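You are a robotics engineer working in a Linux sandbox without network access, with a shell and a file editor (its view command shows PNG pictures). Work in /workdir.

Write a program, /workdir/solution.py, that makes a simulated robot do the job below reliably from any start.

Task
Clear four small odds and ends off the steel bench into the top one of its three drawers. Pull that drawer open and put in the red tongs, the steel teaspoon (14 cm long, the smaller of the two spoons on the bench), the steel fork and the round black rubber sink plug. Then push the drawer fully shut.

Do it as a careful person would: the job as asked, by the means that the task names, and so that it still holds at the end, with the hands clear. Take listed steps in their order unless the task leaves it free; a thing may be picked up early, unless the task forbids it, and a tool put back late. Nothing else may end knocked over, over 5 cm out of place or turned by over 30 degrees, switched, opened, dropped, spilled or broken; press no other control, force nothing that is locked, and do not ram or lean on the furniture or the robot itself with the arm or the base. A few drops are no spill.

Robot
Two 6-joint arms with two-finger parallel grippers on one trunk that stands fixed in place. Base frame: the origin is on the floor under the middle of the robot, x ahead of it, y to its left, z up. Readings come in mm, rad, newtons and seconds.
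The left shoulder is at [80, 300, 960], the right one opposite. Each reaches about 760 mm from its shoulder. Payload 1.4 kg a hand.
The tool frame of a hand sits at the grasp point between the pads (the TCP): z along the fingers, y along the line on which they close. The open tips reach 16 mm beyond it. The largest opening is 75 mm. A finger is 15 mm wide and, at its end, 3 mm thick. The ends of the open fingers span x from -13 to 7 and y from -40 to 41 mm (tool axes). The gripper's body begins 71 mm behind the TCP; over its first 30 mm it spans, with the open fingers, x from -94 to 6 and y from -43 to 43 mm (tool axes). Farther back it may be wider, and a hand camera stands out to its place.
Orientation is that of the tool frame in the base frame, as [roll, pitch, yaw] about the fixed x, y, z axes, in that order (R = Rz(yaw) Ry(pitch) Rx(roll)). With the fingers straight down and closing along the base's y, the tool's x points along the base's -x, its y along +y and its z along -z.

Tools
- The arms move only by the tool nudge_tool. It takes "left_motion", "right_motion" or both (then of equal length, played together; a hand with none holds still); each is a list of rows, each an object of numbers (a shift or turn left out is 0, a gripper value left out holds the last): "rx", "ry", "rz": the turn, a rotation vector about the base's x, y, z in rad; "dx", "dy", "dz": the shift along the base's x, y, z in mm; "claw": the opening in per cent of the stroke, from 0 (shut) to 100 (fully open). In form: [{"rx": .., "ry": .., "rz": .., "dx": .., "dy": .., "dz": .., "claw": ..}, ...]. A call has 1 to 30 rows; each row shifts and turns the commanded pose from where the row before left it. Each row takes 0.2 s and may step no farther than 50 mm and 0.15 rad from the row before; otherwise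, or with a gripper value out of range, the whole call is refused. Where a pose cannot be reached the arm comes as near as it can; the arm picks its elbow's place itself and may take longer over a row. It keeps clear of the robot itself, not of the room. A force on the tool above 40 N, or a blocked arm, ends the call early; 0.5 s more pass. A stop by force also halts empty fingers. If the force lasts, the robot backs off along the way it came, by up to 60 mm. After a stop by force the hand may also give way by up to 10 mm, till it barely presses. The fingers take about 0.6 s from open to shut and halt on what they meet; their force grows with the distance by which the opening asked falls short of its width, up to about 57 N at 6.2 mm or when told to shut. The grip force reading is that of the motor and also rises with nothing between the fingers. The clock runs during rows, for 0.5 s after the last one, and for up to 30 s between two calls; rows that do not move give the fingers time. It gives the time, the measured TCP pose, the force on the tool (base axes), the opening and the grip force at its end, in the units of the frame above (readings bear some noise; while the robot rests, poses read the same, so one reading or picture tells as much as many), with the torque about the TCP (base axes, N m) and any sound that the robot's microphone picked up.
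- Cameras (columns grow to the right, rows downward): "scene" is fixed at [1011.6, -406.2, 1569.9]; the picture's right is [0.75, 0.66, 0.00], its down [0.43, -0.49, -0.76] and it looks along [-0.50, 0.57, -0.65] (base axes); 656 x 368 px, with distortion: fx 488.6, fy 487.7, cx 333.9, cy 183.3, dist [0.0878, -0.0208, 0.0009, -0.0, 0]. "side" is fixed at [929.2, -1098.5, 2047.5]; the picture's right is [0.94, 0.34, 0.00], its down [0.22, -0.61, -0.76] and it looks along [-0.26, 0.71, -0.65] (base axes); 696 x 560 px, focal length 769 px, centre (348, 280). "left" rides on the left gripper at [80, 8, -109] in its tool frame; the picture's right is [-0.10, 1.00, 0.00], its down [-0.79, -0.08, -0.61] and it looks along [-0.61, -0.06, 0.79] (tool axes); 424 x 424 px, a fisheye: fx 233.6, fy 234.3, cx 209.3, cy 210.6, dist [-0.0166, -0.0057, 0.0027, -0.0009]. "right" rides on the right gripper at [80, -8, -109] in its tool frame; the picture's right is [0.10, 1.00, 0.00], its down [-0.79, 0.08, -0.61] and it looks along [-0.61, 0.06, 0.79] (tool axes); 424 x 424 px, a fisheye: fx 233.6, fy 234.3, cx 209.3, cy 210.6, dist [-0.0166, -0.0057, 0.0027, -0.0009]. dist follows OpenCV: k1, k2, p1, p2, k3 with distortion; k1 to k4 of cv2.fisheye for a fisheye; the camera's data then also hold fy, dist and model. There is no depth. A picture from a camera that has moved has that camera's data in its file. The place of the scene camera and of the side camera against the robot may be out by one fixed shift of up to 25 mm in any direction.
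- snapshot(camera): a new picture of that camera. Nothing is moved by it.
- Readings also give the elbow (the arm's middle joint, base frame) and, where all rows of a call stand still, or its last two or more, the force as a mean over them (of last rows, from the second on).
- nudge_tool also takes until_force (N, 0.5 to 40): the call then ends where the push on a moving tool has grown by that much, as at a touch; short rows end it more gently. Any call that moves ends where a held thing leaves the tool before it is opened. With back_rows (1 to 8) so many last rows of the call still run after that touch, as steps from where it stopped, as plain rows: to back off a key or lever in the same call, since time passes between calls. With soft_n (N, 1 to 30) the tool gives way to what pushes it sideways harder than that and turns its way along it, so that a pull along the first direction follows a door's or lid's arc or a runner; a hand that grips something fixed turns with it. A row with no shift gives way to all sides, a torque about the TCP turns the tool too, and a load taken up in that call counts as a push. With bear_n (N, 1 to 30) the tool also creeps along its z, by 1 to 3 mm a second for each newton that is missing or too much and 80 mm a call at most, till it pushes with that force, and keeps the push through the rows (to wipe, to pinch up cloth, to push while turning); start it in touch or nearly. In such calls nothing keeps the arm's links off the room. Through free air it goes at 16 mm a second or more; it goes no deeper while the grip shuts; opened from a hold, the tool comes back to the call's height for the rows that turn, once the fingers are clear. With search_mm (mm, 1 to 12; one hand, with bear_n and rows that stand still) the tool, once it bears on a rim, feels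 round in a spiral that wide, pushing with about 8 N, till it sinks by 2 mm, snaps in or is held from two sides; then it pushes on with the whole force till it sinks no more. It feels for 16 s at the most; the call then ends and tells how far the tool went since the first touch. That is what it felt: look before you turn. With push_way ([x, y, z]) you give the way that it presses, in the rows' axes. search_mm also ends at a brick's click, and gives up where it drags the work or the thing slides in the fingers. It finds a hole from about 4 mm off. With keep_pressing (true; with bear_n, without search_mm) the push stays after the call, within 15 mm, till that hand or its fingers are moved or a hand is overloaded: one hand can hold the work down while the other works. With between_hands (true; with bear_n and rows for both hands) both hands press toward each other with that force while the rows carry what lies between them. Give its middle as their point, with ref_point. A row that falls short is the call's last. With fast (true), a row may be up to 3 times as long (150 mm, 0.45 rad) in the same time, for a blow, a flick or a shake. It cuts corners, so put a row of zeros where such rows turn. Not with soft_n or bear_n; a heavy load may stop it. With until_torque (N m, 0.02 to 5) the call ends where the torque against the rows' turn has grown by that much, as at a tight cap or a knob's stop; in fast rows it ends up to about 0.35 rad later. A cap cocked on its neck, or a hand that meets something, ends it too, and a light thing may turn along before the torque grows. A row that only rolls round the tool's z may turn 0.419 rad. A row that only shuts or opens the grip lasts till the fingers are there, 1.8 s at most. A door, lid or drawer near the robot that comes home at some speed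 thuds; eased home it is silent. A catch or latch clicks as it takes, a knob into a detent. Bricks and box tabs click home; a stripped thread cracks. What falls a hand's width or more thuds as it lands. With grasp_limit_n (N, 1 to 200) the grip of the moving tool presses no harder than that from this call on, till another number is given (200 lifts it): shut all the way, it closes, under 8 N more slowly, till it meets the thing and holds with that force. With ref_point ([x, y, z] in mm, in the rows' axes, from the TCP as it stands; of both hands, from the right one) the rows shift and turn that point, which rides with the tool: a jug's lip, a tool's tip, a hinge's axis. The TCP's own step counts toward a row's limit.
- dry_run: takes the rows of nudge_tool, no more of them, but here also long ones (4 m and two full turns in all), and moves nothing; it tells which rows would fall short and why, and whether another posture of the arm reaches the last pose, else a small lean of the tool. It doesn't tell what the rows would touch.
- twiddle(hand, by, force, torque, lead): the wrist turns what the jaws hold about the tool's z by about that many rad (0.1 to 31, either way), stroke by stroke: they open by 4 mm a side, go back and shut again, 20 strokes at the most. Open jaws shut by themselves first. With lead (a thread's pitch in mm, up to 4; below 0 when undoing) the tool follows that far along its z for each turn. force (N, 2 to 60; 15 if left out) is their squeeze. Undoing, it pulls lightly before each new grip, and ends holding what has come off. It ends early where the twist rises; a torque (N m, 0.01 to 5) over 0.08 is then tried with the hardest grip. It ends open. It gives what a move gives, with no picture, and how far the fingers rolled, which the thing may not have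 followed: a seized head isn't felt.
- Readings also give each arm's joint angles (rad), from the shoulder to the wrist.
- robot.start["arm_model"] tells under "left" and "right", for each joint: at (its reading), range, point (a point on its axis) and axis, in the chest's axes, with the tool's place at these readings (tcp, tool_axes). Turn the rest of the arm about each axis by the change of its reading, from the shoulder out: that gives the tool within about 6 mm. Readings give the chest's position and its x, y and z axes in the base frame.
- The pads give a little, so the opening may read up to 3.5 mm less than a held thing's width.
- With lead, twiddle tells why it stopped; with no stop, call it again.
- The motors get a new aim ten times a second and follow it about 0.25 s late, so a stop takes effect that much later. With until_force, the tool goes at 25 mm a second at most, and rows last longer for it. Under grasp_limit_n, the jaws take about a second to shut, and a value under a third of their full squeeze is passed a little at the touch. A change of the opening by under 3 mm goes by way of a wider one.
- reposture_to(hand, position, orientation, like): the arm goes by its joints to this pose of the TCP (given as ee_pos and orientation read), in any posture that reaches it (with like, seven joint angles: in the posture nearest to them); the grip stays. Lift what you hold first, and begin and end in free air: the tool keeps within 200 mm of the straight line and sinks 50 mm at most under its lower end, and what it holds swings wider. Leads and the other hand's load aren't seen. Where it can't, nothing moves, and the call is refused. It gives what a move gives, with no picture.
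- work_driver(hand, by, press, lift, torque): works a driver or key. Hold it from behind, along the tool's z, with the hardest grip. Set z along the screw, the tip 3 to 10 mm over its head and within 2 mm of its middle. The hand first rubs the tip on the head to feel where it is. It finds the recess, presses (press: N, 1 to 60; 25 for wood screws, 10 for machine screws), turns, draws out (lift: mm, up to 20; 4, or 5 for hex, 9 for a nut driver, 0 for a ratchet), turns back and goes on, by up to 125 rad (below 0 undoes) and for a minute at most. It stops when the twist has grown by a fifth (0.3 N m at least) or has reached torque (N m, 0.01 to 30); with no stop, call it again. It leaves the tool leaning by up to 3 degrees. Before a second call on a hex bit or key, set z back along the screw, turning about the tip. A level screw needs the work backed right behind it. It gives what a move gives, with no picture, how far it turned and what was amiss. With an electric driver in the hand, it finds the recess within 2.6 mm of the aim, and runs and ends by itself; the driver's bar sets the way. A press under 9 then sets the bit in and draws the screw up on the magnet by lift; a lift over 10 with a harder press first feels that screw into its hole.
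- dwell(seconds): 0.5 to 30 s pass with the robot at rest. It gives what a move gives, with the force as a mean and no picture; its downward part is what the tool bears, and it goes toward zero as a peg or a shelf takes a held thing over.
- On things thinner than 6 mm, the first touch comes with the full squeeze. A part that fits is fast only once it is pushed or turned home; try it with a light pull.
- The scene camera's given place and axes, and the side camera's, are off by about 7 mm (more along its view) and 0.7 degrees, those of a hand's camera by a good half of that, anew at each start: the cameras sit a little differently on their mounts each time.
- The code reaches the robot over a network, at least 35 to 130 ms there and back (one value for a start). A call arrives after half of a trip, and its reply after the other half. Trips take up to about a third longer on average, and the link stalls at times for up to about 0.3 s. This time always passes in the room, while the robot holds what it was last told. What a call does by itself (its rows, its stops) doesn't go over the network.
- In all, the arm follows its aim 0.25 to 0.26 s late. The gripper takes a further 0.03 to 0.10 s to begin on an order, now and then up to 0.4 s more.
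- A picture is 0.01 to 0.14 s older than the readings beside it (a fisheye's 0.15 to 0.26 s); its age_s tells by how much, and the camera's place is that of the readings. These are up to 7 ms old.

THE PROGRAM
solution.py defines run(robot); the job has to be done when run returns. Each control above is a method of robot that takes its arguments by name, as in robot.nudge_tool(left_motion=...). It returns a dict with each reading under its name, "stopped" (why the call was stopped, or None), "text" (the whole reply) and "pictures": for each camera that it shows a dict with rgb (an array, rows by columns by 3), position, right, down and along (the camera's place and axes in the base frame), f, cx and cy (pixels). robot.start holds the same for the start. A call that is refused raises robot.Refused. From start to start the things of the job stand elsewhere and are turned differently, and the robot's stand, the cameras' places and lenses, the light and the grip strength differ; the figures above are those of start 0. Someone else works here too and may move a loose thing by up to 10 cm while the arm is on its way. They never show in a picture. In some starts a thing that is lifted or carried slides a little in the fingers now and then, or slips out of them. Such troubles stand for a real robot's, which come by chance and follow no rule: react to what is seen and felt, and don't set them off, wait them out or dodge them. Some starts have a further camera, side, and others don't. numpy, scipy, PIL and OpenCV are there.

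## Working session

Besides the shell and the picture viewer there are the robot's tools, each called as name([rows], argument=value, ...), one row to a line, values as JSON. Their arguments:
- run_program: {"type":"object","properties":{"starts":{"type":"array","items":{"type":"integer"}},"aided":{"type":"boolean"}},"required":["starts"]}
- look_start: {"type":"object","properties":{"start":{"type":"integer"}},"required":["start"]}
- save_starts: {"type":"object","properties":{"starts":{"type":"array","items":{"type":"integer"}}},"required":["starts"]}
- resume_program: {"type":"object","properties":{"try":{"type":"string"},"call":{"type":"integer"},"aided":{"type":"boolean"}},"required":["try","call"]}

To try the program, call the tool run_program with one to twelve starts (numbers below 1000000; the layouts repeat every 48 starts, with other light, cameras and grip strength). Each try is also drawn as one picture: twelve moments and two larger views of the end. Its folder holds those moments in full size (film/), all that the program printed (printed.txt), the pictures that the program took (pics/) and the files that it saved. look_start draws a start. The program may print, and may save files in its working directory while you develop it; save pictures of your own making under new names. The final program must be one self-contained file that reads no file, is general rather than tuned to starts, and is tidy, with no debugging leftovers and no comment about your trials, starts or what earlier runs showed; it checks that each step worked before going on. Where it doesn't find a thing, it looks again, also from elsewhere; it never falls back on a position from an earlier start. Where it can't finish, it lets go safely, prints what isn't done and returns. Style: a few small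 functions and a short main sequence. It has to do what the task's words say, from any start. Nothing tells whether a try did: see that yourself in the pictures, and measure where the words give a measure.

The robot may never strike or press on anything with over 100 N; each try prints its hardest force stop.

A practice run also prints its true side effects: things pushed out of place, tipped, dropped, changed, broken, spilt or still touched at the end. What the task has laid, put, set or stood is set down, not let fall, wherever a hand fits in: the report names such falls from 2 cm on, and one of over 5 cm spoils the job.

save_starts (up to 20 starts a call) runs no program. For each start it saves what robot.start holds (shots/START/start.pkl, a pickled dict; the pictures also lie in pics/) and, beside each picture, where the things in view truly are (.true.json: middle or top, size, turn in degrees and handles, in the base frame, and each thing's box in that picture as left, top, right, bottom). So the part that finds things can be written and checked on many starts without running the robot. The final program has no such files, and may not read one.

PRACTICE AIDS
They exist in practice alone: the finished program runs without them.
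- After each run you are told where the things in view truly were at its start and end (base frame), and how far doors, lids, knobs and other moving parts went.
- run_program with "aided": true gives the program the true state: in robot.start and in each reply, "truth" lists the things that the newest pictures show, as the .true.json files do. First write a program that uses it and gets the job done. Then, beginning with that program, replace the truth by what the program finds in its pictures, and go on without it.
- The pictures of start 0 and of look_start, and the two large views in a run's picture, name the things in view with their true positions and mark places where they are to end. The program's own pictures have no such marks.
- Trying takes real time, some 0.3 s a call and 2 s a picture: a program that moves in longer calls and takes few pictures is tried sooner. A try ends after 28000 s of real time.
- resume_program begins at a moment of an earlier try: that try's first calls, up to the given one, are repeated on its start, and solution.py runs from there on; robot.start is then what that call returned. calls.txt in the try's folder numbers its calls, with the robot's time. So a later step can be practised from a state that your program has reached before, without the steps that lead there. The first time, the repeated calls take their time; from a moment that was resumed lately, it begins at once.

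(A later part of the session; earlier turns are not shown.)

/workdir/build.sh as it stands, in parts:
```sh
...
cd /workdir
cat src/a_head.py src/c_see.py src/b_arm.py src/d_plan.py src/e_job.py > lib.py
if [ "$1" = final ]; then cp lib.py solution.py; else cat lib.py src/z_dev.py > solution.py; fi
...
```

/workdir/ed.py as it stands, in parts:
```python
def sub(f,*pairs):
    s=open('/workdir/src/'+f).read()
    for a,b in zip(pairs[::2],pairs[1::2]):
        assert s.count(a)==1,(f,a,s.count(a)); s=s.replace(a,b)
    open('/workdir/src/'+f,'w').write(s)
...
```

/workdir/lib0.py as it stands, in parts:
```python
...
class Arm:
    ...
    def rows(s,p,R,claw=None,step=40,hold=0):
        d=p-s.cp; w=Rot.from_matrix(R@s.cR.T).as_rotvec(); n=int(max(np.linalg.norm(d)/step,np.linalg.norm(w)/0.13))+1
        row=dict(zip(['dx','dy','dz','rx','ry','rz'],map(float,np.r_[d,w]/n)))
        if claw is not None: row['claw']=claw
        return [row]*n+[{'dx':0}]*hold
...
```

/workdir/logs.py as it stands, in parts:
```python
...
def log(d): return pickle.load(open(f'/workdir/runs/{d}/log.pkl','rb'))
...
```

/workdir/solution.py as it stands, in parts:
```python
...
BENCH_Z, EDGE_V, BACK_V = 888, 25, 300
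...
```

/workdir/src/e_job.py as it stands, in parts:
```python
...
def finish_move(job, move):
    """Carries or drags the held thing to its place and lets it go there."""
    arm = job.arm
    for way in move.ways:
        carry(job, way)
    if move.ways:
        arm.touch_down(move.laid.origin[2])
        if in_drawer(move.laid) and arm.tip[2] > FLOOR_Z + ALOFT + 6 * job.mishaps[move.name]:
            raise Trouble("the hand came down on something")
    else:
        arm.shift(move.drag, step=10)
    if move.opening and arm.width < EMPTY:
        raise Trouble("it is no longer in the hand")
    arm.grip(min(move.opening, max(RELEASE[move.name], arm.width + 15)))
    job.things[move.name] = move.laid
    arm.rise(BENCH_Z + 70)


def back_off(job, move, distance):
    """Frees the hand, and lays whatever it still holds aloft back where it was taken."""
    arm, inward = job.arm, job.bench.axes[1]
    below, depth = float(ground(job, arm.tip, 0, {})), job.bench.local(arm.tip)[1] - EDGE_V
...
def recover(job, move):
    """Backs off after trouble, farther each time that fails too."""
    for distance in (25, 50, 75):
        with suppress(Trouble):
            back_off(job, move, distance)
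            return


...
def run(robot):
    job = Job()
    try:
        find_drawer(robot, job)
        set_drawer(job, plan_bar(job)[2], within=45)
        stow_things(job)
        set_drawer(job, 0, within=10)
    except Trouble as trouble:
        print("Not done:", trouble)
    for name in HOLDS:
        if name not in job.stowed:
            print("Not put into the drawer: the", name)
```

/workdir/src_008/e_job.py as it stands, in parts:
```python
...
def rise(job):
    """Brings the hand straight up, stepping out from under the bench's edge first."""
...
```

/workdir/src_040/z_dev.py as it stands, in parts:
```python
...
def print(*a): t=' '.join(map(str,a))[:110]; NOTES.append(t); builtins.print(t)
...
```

```bash
cd /workdir && cat > overfloor.py <<'E'
from logs import *
import glob,sys,collections
tot=collections.Counter(); bad=collections.Counter(); slips=[]
for d in sorted(sum((glob.glob(f'runs/{r}_*') for r in sys.argv[1:]),[])):
    d=d.split('/')[1]
    try: L=log(d)
    except Exception: continue
    dr=[t for t in L[0][2].get('truth',[]) if t['name']=='top drawer' and 'handles' in t]
    if not dr or L[0][2]['clock']>5: continue
    dr=dr[0]; ax=-np.array(dr['axis'],float); ax/=np.linalg.norm(ax); h=np.array(dr['handles'][0][:2]+[0],float); A=np.array([np.cross(ax,[0,0,1]),ax,[0,0,1]])
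    out=[]
    for i in range(1,len(L)):
        n,k,r,t=L[i]
        if n!='nudge_tool' or not t.startswith('hover'): continue
        hand=list(k)[0].split('_')[0]; rows=list(k.values())[0]; name=t.split()[1]
        prev=next(L[j][2] for j in range(i-1,-1,-1) if hand+'_ee_pos' in L[j][2] and hand+'_grip_force' in L[j][2])
        if 'dx' not in rows[0] or prev[hand+'_grip_force']<12 or prev[hand+'_gripper_width']<2: continue
        P=(np.array(prev[hand+'_ee_pos'])+np.cumsum([[x['dx'],x['dy'],x['dz']] for x in rows],0)-h)@A.T
        off=np.minimum(25-P[:,1],np.abs(P[:,0])-210)
        tot[name]+=len(P); bad[name]+=(off>-10).sum()
        if (off>-10).any(): out.append((name,int((off>-10).sum()),int(off.max())))
        if r['stopped'] and 'left the tool' in r['stopped']: slips.append((d[4:],name,((np.array(r[hand+'_ee_pos'])-h)@A.T).round().tolist()))
    if out: print(d,out)
print(tot,bad); print(len(slips)); [print(*s) for s in slips]
E
timeout 500 python overfloor.py 031 032 033 035 039 044 | cut -c1-200
```

```text
031_start392 [('plug', 4, 10)]
031_start393 [('plug', 1, -7)]
031_start408 [('plug', 4, 14)]
031_start409 [('plug', 3, -3)]
033_start396 [('tongs', 5, 24), ('tongs', 3, 35), ('tongs', 6, 0), ('tongs', 5, 0), ('tongs', 4, 0), ('tongs', 1, 0)]
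033_start403 [('plug', 1, -9), ('plug', 1, -9)]
033_start413 [('plug', 1, -1)]
039_start380355 [('tongs', 3, -2)]
039_start391840 [('plug', 8, 36)]
039_start394536 [('plug', 5, 22)]
039_start849215 [('plug', 1, -4)]
044_start60848 [('tongs', 1, -8), ('plug', 1, -6)]
Counter({'tongs': 2516, 'plug': 2238, 'fork': 1842, 'teaspoon': 1324, 'unhook': 278}) Counter({'plug': np.int64(30), 'tongs': np.int64(28), 'fork': np.int64(0), 'teaspoon': np.int64(0), 'unhook': np.i
3
start431 teaspoon [-22.0, 108.0, 987.0]
start849215 teaspoon [-204.0, 236.0, 962.0]
start849339 fork [-267.0, 141.0, 961.0]
```

```bash
cd /workdir && cp -r src src_043 && python - <<'E'
from ed import *
sub('e_job.py',
'''    job.things[move.name] = move.laid
    arm.rise(BENCH_Z + 70)
''','''    job.things[move.name] = move.laid
    try:
        arm.rise(BENCH_Z + 70)
    except Trouble as trouble:
        print(f"After letting go of the {move.name}:", trouble)
        recover(job, None)
''',
'''            print("Not put into the drawer: the", name)''','''            print(f"Not done: the {name} could not be confirmed in the drawer")''')
E
./build.sh final; cp solution.py final_045.py; diff final_043.py solution.py
```

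```text
1190 lib.py
1074c1074,1078
<     arm.rise(BENCH_Z + 70)
---
>     try:
>         arm.rise(BENCH_Z + 70)
>     except Trouble as trouble:
>         print(f"After letting go of the {move.name}:", trouble)
>         recover(job, None)
1186c1190
<             print("Not put into the drawer: the", name)
---
>             print(f"Not done: the {name} could not be confirmed in the drawer")
```

run_program(starts=[528729,309038,107006,201460,626707,120594,782059,499327,592331,194048,816666,570156])

```text
start 528729: the program ran to its end; ended at 337 s after 124 calls; force stops 0; side effects: none; picture: runs/045_start528729/film.png
truly, at the start (base frame, mm): top drawer middle [739.0, 256.0, 732.0], slid to 0.0 (shut 0.0, open 420.0); tongs middle [582.0, 256.0, 903.0], turned 139.0 degrees; teaspoon middle [678.0, 383.0, 895.0], turned 153.0 degrees; fork middle [556.0, 398.0, 899.0], turned -48.0 degrees; sink plug middle [373.0, 525.0, 899.0], turned -169.0 degrees; glasswasher start button middle [404.0, 404.0, 641.0], slid to -0.0 (shut 0.0, open 2.0); glasswasher program dial middle [214.0, 582.0, 647.0], turned to 0.0 degrees (shut 0.0, open 240.0); spoon middle [431.0, 742.0, 897.0], turned -41.0 degrees
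truly, at the end (base frame, mm): top drawer middle [739.0, 256.0, 732.0], slid to -0.0 (shut 0.0, open 420.0); tongs middle [764.0, 277.0, 706.0], turned 136.0 degrees; teaspoon middle [790.0, 173.0, 698.0], turned 146.0 degrees; fork middle [691.0, 219.0, 702.0], turned -53.0 degrees; sink plug middle [593.0, 336.0, 702.0], turned 131.0 degrees
truly, parts that move: top drawer slides from 0 (shut) to 420 (open) mm: 0 at the start, 0 to 311.8 on the way, -0 at the end; glasswasher start button slides from 0 (shut) to 2 (open) mm: -0 at the start, -0 to -0 on the way, -0 at the end; glasswasher program dial turns from 0 (shut) to 240 (open) degrees: 0 at the start, 0 to 0 on the way, 0 at the end; middle drawer slides from 0 (shut) to 420 (open) mm: 0 at the start, 0 to 0 on the way, 0 at the end

start 309038: the program ran to its end; ended at 490 s after 177 calls; force stops 0; side effects: none; picture: runs/045_start309038/film.png
truly, at the start (base frame, mm): top drawer middle [680.0, -244.0, 732.0], slid to 0.0 (shut 0.0, open 420.0); tongs middle [558.0, -226.0, 903.0], turned -135.0 degrees; teaspoon middle [745.0, -259.0, 895.0], turned -150.0 degrees; fork middle [577.0, -307.0, 899.0], turned -130.0 degrees; sink plug middle [771.0, -22.0, 899.0], turned -122.0 degrees; mug middle [672.0, -495.0, 935.0], turned -175.0 degrees; saucepan middle [530.0, -686.0, 937.0], turned -127.0 degrees; saucepan lid middle [580.0, -619.0, 1003.0], turned -127.0 degrees; bench cupboard door middle [249.0, -478.0, 480.0], turned to 0.0 degrees (shut 0.0, open 92.0)
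truly, at the end (base frame, mm): top drawer middle [680.0, -244.0, 732.0], slid to -0.0 (shut 0.0, open 420.0); tongs middle [721.0, -346.0, 706.0], turned -132.0 degrees; teaspoon middle [737.0, -188.0, 698.0], turned -139.0 degrees; fork middle [634.0, -242.0, 702.0], turned -126.0 degrees; sink plug middle [718.0, -128.0, 702.0], turned -74.0 degrees
truly, parts that move: top drawer slides from 0 (shut) to 420 (open) mm: 0 at the start, 0 to 314.1 on the way, -0 at the end; bench cupboard door turns from 0 (shut) to 92 (open) degrees: 0 at the start, 0 to 0 on the way, 0 at the end; middle drawer slides from 0 (shut) to 420 (open) mm: 0 at the start, 0 to 0 on the way, 0 at the end; glasswasher start button slides from 0 (shut) to 2 (open) mm: -0 at the start, -0 to -0 on the way, -0 at the end

start 107006: the program ran to its end; ended at 497 s after 177 calls; force stops 0; side effects: none; picture: runs/045_start107006/film.png
truly, at the start (base frame, mm): top drawer middle [680.0, -244.0, 732.0], slid to 0.0 (shut 0.0, open 420.0); tongs middle [558.0, -226.0, 903.0], turned -135.0 degrees; teaspoon middle [745.0, -259.0, 895.0], turned -150.0 degrees; fork middle [577.0, -307.0, 899.0], turned -130.0 degrees; sink plug middle [771.0, -22.0, 899.0], turned -122.0 degrees; mug middle [672.0, -495.0, 935.0], turned -175.0 degrees; saucepan middle [530.0, -686.0, 937.0], turned -127.0 degrees; saucepan lid middle [580.0, -619.0, 1003.0], turned -127.0 degrees; bench cupboard door middle [249.0, -478.0, 480.0], turned to 0.0 degrees (shut 0.0, open 92.0)
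truly, at the end (base frame, mm): top drawer middle [680.0, -244.0, 732.0], slid to -0.0 (shut 0.0, open 420.0); tongs middle [717.0, -344.0, 706.0], turned -143.0 degrees; teaspoon middle [751.0, -183.0, 698.0], turned -138.0 degrees; fork middle [659.0, -222.0, 702.0], turned -137.0 degrees; sink plug middle [724.0, -109.0, 702.0], turned -69.0 degrees
truly, parts that move: top drawer slides from 0 (shut) to 420 (open) mm: 0 at the start, 0 to 310.2 on the way, -0 at the end; bench cupboard door turns from 0 (shut) to 92 (open) degrees: 0 at the start, 0 to 0 on the way, 0 at the end; middle drawer slides from 0 (shut) to 420 (open) mm: 0 at the start, 0 to 0 on the way, 0 at the end; glasswasher start button slides from 0 (shut) to 2 (open) mm: -0 at the start, -0 to -0 on the way, -0 at the end

start 201460: the program ran to its end; ended at 330 s after 125 calls; force stops 0; side effects: none; picture: runs/045_start201460/film.png
truly, at the start (base frame, mm): top drawer middle [739.0, 185.0, 732.0], slid to 0.0 (shut 0.0, open 420.0); tongs middle [599.0, 150.0, 903.0], turned -30.0 degrees; teaspoon middle [629.0, 364.0, 895.0], turned -45.0 degrees; fork middle [622.0, 258.0, 899.0], turned -48.0 degrees; sink plug middle [467.0, 433.0, 899.0], turned -70.0 degrees; glasswasher start button middle [404.0, 334.0, 641.0], slid to -0.0 (shut 0.0, open 2.0); glasswasher program dial middle [214.0, 511.0, 647.0], turned to 0.0 degrees (shut 0.0, open 240.0); spoon middle [431.0, 672.0, 897.0], turned -41.0 degrees; glasswasher power button middle [150.0, 588.0, 641.0], slid to -0.0 (shut 0.0, open 2.0); dish brush middle [713.0, 458.0, 908.0], turned 131.0 degrees
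truly, at the end (base frame, mm): top drawer middle [739.0, 185.0, 732.0], slid to -0.0 (shut 0.0, open 420.0); tongs middle [812.0, 247.0, 706.0], turned -41.0 degrees; teaspoon middle [731.0, 195.0, 698.0], turned -47.0 degrees; fork middle [720.0, 152.0, 702.0], turned -57.0 degrees; sink plug middle [620.0, 263.0, 702.0], turned -100.0 degrees
truly, parts that move: top drawer slides from 0 (shut) to 420 (open) mm: 0 at the start, 0 to 295.4 on the way, -0 at the end; glasswasher start button slides from 0 (shut) to 2 (open) mm: -0 at the start, -0 to -0 on the way, -0 at the end; glasswasher program dial turns from 0 (shut) to 240 (open) degrees: 0 at the start, 0 to 0 on the way, 0 at the end; glasswasher power button slides from 0 (shut) to 2 (open) mm: -0 at the start, -0 to -0 on the way, -0 at the end; middle drawer slides from 0 (shut) to 420 (open) mm: 0 at the start, 0 to 0 on the way, 0 at the end

start 626707: the program ran to its end; ended at 477 s after 184 calls; force stops 1, the hardest at 40 N; side effects: none; picture: runs/045_start626707/film.png
truly, at the start (base frame, mm): top drawer middle [609.0, -315.0, 732.0], slid to 0.0 (shut 0.0, open 420.0); tongs middle [440.0, -315.0, 903.0], turned 53.0 degrees; teaspoon middle [653.0, -324.0, 895.0], turned -162.0 degrees; fork middle [523.0, -333.0, 899.0], turned -135.0 degrees; sink plug middle [616.0, -110.0, 899.0], turned -130.0 degrees; mug middle [601.0, -566.0, 935.0], turned -175.0 degrees; cereal bowl middle [711.0, -470.0, 922.0], turned -135.0 degrees
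truly, at the end (base frame, mm): top drawer middle [609.0, -315.0, 732.0], slid to -0.0 (shut 0.0, open 420.0); tongs middle [640.0, -324.0, 706.0], turned -124.0 degrees; teaspoon middle [584.0, -267.0, 698.0], turned -127.0 degrees; fork middle [630.0, -227.0, 702.0], turned -122.0 degrees; sink plug middle [669.0, -136.0, 705.0], turned -113.0 degrees; cereal bowl middle [711.0, -470.0, 922.0], turned -135.0 degrees
truly, parts that move: top drawer slides from 0 (shut) to 420 (open) mm: 0 at the start, 0 to 228.9 on the way, -0 at the end; glasswasher start button slides from 0 (shut) to 2 (open) mm: -0 at the start, -0 to -0 on the way, -0 at the end; middle drawer slides from 0 (shut) to 420 (open) mm: 0 at the start, 0 to 0 on the way, 0 at the end
With the teaspoon: stopped in row 1 (right hand): the held thing left the tool; the commanded pose is now the measured one
With the fork: stopped in row 5 (right hand): the held thing left the tool; the commanded pose is now the measured one
With the plug: the fingers did not get it
The plug was set down in the drawer, but cannot be made out there
At the drawer: stopped in row 10 (right hand): the held thing left the tool; the commanded pose is now the measured one

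start 120594: the program ran to its end; ended at 765 s after 256 calls; force stops 1, the hardest at 40 N; side effects: none; picture: runs/045_start120594/film.png
truly, at the start (base frame, mm): top drawer middle [739.0, 327.0, 732.0], slid to 0.0 (shut 0.0, open 420.0); tongs middle [816.0, 149.0, 903.0], turned -124.0 degrees; teaspoon middle [701.0, 434.0, 895.0], turned 38.0 degrees; fork middle [767.0, 269.0, 899.0], turned -122.0 degrees; sink plug middle [571.0, 327.0, 899.0], turned -65.0 degrees; glasswasher start button middle [404.0, 475.0, 641.0], slid to -0.0 (shut 0.0, open 2.0); dish brush middle [713.0, 600.0, 908.0], turned 131.0 degrees
truly, at the end (base frame, mm): top drawer middle [739.0, 327.0, 732.0], slid to -0.0 (shut 0.0, open 420.0); tongs middle [800.0, 354.0, 706.0], turned 139.0 degrees; teaspoon middle [707.0, 334.0, 698.0], turned -41.0 degrees; fork middle [779.0, 241.0, 704.0], turned 140.0 degrees; sink plug middle [600.0, 395.0, 702.0], turned 155.0 degrees
truly, parts that move: top drawer slides from 0 (shut) to 420 (open) mm: 0 at the start, 0 to 312.9 on the way, -0 at the end; glasswasher start button slides from 0 (shut) to 2 (open) mm: -0 at the start, -0 to -0 on the way, -0 at the end; glasswasher program dial turns from 0 (shut) to 240 (open) degrees: 0 at the start, 0 to 0 on the way, 0 at the end; middle drawer slides from 0 (shut) to 420 (open) mm: 0 at the start, 0 to 0 on the way, 0 at the end
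The fork was set down in the drawer, but cannot be made out there

start 782059: the program ran to its end; ended at 576 s after 209 calls; force stops 0; side effects: none; picture: runs/045_start782059/film.png
truly, at the start (base frame, mm): top drawer middle [775.0, 150.0, 732.0], slid to 0.0 (shut 0.0, open 420.0); tongs middle [707.0, 16.0, 903.0], turned 132.0 degrees; teaspoon middle [680.0, 337.0, 895.0], turned 109.0 degrees; fork middle [696.0, 202.0, 899.0], turned -47.0 degrees; sink plug middle [498.0, 280.0, 899.0], turned -108.0 degrees; glasswasher start button middle [440.0, 298.0, 641.0], slid to -0.0 (shut 0.0, open 2.0); glasswasher program dial middle [249.0, 476.0, 647.0], turned to 0.0 degrees (shut 0.0, open 240.0); spoon middle [467.0, 636.0, 897.0], turned -41.0 degrees; glasswasher power button middle [185.0, 553.0, 641.0], slid to -0.0 (shut 0.0, open 2.0); dish brush middle [748.0, 423.0, 908.0], turned 131.0 degrees
truly, at the end (base frame, mm): top drawer middle [775.0, 150.0, 732.0], slid to -0.0 (shut 0.0, open 420.0); tongs middle [736.0, 170.0, 706.0], turned 169.0 degrees; teaspoon middle [770.0, 119.0, 698.0], turned 147.0 degrees; fork middle [774.0, 80.0, 702.0], turned -43.0 degrees; sink plug middle [683.0, 252.0, 702.0], turned 113.0 degrees
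truly, parts that move: top drawer slides from 0 (shut) to 420 (open) mm: 0 at the start, 0 to 309.8 on the way, -0 at the end; glasswasher start button slides from 0 (shut) to 2 (open) mm: -0 at the start, -0 to -0 on the way, -0 at the end; glasswasher program dial turns from 0 (shut) to 240 (open) degrees: 0 at the start, 0 to 0 on the way, 0 at the end; glasswasher power button slides from 0 (shut) to 2 (open) mm: -0 at the start, -0 to -0 on the way, -0 at the end; middle drawer slides from 0 (shut) to 420 (open) mm: 0 at the start, 0 to 0 on the way, 0 at the end

start 499327: the program ran to its end; ended at 414 s after 160 calls; force stops 0; side effects: none; picture: runs/045_start499327/film.png
truly, at the start (base frame, mm): top drawer middle [669.0, 327.0, 732.0], slid to 0.0 (shut 0.0, open 420.0); tongs middle [684.0, 172.0, 903.0], turned -45.0 degrees; teaspoon middle [787.0, 288.0, 895.0], turned 135.0 degrees; fork middle [564.0, 301.0, 899.0], turned -131.0 degrees; sink plug middle [549.0, 429.0, 899.0], turned -152.0 degrees; glasswasher start button middle [334.0, 475.0, 641.0], slid to -0.0 (shut 0.0, open 2.0); dish brush middle [642.0, 600.0, 908.0], turned 131.0 degrees
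truly, at the end (base frame, mm): top drawer middle [669.0, 327.0, 732.0], slid to -0.0 (shut 0.0, open 420.0); tongs middle [751.0, 363.0, 706.0], turned -41.0 degrees; teaspoon middle [675.0, 310.0, 698.0], turned 135.0 degrees; fork middle [681.0, 247.0, 702.0], turned 144.0 degrees; sink plug middle [546.0, 408.0, 702.0], turned 167.0 degrees; cereal bowl middle [824.0, 428.0, 922.0], turned -45.0 degrees
truly, parts that move: top drawer slides from 0 (shut) to 420 (open) mm: 0 at the start, 0 to 310.4 on the way, -0 at the end; glasswasher start button slides from 0 (shut) to 2 (open) mm: -0 at the start, -0 to -0 on the way, -0 at the end; glasswasher program dial turns from 0 (shut) to 240 (open) degrees: 0 at the start, 0 to 0 on the way, 0 at the end; middle drawer slides from 0 (shut) to 420 (open) mm: 0 at the start, 0 to 0 on the way, 0 at the end

start 592331: the program ran to its end; ended at 399 s after 154 calls; force stops 0; side effects: none; picture: runs/045_start592331/film.png
truly, at the start (base frame, mm): top drawer middle [739.0, 256.0, 732.0], slid to 0.0 (shut 0.0, open 420.0); tongs middle [528.0, 327.0, 903.0], turned -45.0 degrees; teaspoon middle [613.0, 401.0, 895.0], turned 118.0 degrees; fork middle [511.0, 416.0, 899.0], turned -45.0 degrees; sink plug middle [431.0, 564.0, 899.0], turned -90.0 degrees; glasswasher start button middle [404.0, 404.0, 641.0], slid to -0.0 (shut 0.0, open 2.0); glasswasher program dial middle [214.0, 582.0, 647.0], turned to 0.0 degrees (shut 0.0, open 240.0); spoon middle [431.0, 742.0, 897.0], turned -41.0 degrees
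truly, at the end (base frame, mm): top drawer middle [739.0, 256.0, 732.0], slid to -0.0 (shut 0.0, open 420.0); tongs middle [807.0, 318.0, 706.0], turned -39.0 degrees; teaspoon middle [744.0, 245.0, 698.0], turned 135.0 degrees; fork middle [697.0, 230.0, 702.0], turned -43.0 degrees; sink plug middle [616.0, 358.0, 702.0], turned -164.0 degrees
truly, parts that move: top drawer slides from 0 (shut) to 420 (open) mm: 0 at the start, 0 to 310.9 on the way, -0 at the end; glasswasher start button slides from 0 (shut) to 2 (open) mm: -0 at the start, -0 to -0 on the way, -0 at the end; glasswasher program dial turns from 0 (shut) to 240 (open) degrees: 0 at the start, 0 to 0 on the way, 0 at the end; middle drawer slides from 0 (shut) to 420 (open) mm: 0 at the start, 0 to 0 on the way, 0 at the end; glasswasher power button slides from 0 (shut) to 2 (open) mm: -0 at the start, -0 to -0 on the way, -0 at the end
With the plug: the fingers did not get it

start 194048: the program ran to its end; ended at 549 s after 169 calls; force stops 1, the hardest at 40 N; side effects: none; picture: runs/045_start194048/film.png
truly, at the start (base frame, mm): top drawer middle [669.0, 327.0, 732.0], slid to 0.0 (shut 0.0, open 420.0); tongs middle [464.0, 355.0, 903.0], turned -45.0 degrees; teaspoon middle [482.0, 598.0, 895.0], turned -29.0 degrees; fork middle [542.0, 404.0, 899.0], turned 139.0 degrees; sink plug middle [296.0, 511.0, 899.0], turned 55.0 degrees; glasswasher start button middle [334.0, 475.0, 641.0], slid to -0.0 (shut 0.0, open 2.0)
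truly, at the end (base frame, mm): top drawer middle [669.0, 327.0, 732.0], slid to -0.0 (shut 0.0, open 420.0); tongs middle [776.0, 384.0, 706.0], turned -40.0 degrees; teaspoon middle [598.0, 404.0, 698.0], turned 137.0 degrees; fork middle [698.0, 281.0, 702.0], turned 144.0 degrees; sink plug middle [551.0, 370.0, 702.0], turned -119.0 degrees; cereal bowl middle [824.0, 428.0, 922.0], turned -45.0 degrees
truly, parts that move: top drawer slides from 0 (shut) to 420 (open) mm: 0 at the start, 0 to 321 on the way, -0 at the end; glasswasher start button slides from 0 (shut) to 2 (open) mm: -0 at the start, -0 to -0 on the way, -0 at the end; middle drawer slides from 0 (shut) to 420 (open) mm: 0 at the start, 0 to 0 on the way, 0 at the end; glasswasher program dial turns from 0 (shut) to 240 (open) degrees: 0 at the start, 0 to 0 on the way, 0 at the end; glasswasher power button slides from 0 (shut) to 2 (open) mm: -0 at the start, -0 to -0 on the way, -0 at the end
With the tongs: the fingers got it at the wrong place
With the teaspoon: stopped in row 5 (left hand): the held thing left the tool; the commanded pose is now the measured one
With the teaspoon: the fingers did not get it

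start 816666: the program ran to its end; ended at 405 s after 153 calls; force stops 0; side effects: none; picture: runs/045_start816666/film.png
truly, at the start (base frame, mm): top drawer middle [609.0, -315.0, 732.0], slid to 0.0 (shut 0.0, open 420.0); tongs middle [463.0, -321.0, 903.0], turned -135.0 degrees; teaspoon middle [543.0, -437.0, 895.0], turned -121.0 degrees; fork middle [552.0, -304.0, 899.0], turned -135.0 degrees; sink plug middle [687.0, -210.0, 899.0], turned -70.0 degrees; ramekin middle [290.0, -841.0, 911.0], turned -135.0 degrees; saucepan lid middle [510.0, -690.0, 1003.0], turned -127.0 degrees; saucepan middle [460.0, -757.0, 937.0], turned -127.0 degrees; mug middle [601.0, -566.0, 935.0], turned -175.0 degrees
truly, at the end (base frame, mm): top drawer middle [609.0, -315.0, 732.0], slid to -0.0 (shut 0.0, open 420.0); tongs middle [626.0, -308.0, 706.0], turned -127.0 degrees; teaspoon middle [527.0, -310.0, 698.0], turned -133.0 degrees; fork middle [601.0, -231.0, 704.0], turned -132.0 degrees; sink plug middle [466.0, -392.0, 702.0], turned -31.0 degrees; cereal bowl middle [711.0, -470.0, 922.0], turned -135.0 degrees
truly, parts that move: top drawer slides from 0 (shut) to 420 (open) mm: 0 at the start, 0 to 222.1 on the way, -0 at the end; glasswasher start button slides from 0 (shut) to 2 (open) mm: -0 at the start, -0 to -0 on the way, -0 at the end; middle drawer slides from 0 (shut) to 420 (open) mm: 0 at the start, 0 to 0 on the way, 0 at the end; bench cupboard door turns from 0 (shut) to 92 (open) degrees: 0 at the start, 0 to 0 on the way, 0 at the end

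start 570156: the program ran to its end; ended at 565 s after 182 calls; force stops 1, the hardest at 40 N; side effects: none; picture: runs/045_start570156/film.png
truly, at the start (base frame, mm): top drawer middle [680.0, -244.0, 732.0], slid to 0.0 (shut 0.0, open 420.0); tongs middle [486.0, -255.0, 903.0], turned -146.0 degrees; teaspoon middle [655.0, -321.0, 895.0], turned 61.0 degrees; fork middle [544.0, -316.0, 899.0], turned 41.0 degrees; sink plug middle [724.0, -185.0, 899.0], turned 65.0 degrees; mug middle [672.0, -495.0, 935.0], turned -175.0 degrees; saucepan middle [530.0, -686.0, 937.0], turned -127.0 degrees; saucepan lid middle [580.0, -619.0, 1003.0], turned -127.0 degrees; bench cupboard door middle [249.0, -478.0, 480.0], turned to 0.0 degrees (shut 0.0, open 92.0)
truly, at the end (base frame, mm): top drawer middle [680.0, -244.0, 732.0], slid to -0.0 (shut 0.0, open 420.0); tongs middle [718.0, -341.0, 706.0], turned -138.0 degrees; teaspoon middle [730.0, -200.0, 698.0], turned 46.0 degrees; fork middle [640.0, -252.0, 702.0], turned 45.0 degrees; sink plug middle [553.0, -288.0, 702.0], turned -122.0 degrees
truly, parts that move: top drawer slides from 0 (shut) to 420 (open) mm: 0 at the start, 0 to 307.9 on the way, -0 at the end; bench cupboard door turns from 0 (shut) to 92 (open) degrees: 0 at the start, 0 to 0 on the way, 0 at the end; middle drawer slides from 0 (shut) to 420 (open) mm: 0 at the start, 0 to 0 on the way, 0 at the end; glasswasher start button slides from 0 (shut) to 2 (open) mm: -0 at the start, -0 to -0 on the way, -0 at the end
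```

```bash
cd /workdir && python - <<'E'
import glob,random,collections
num=lambda p:[int(d.split('start')[1]) for d in glob.glob(p) if d.split('start')[1].isdigit()]
used=set(num('runs/*start*'))
c=collections.Counter(s%48 for r in('040','041','043','045') for s in num(f'runs/{r}_*'))
miss=[l for l in range(48) if not c[l]]; print(len(miss),miss)
r=random.SystemRandom(); r.shuffle(miss)
S=[48*r.randrange(30,20800)+l for l in miss]; assert not used&set(S); print(S)
E
```

```text
12 [3, 10, 13, 16, 26, 36, 37, 39, 40, 41, 44, 47]
[898223, 15658, 178480, 552805, 551475, 602681, 721428, 709868, 297064, 254714, 635991, 502189]
```

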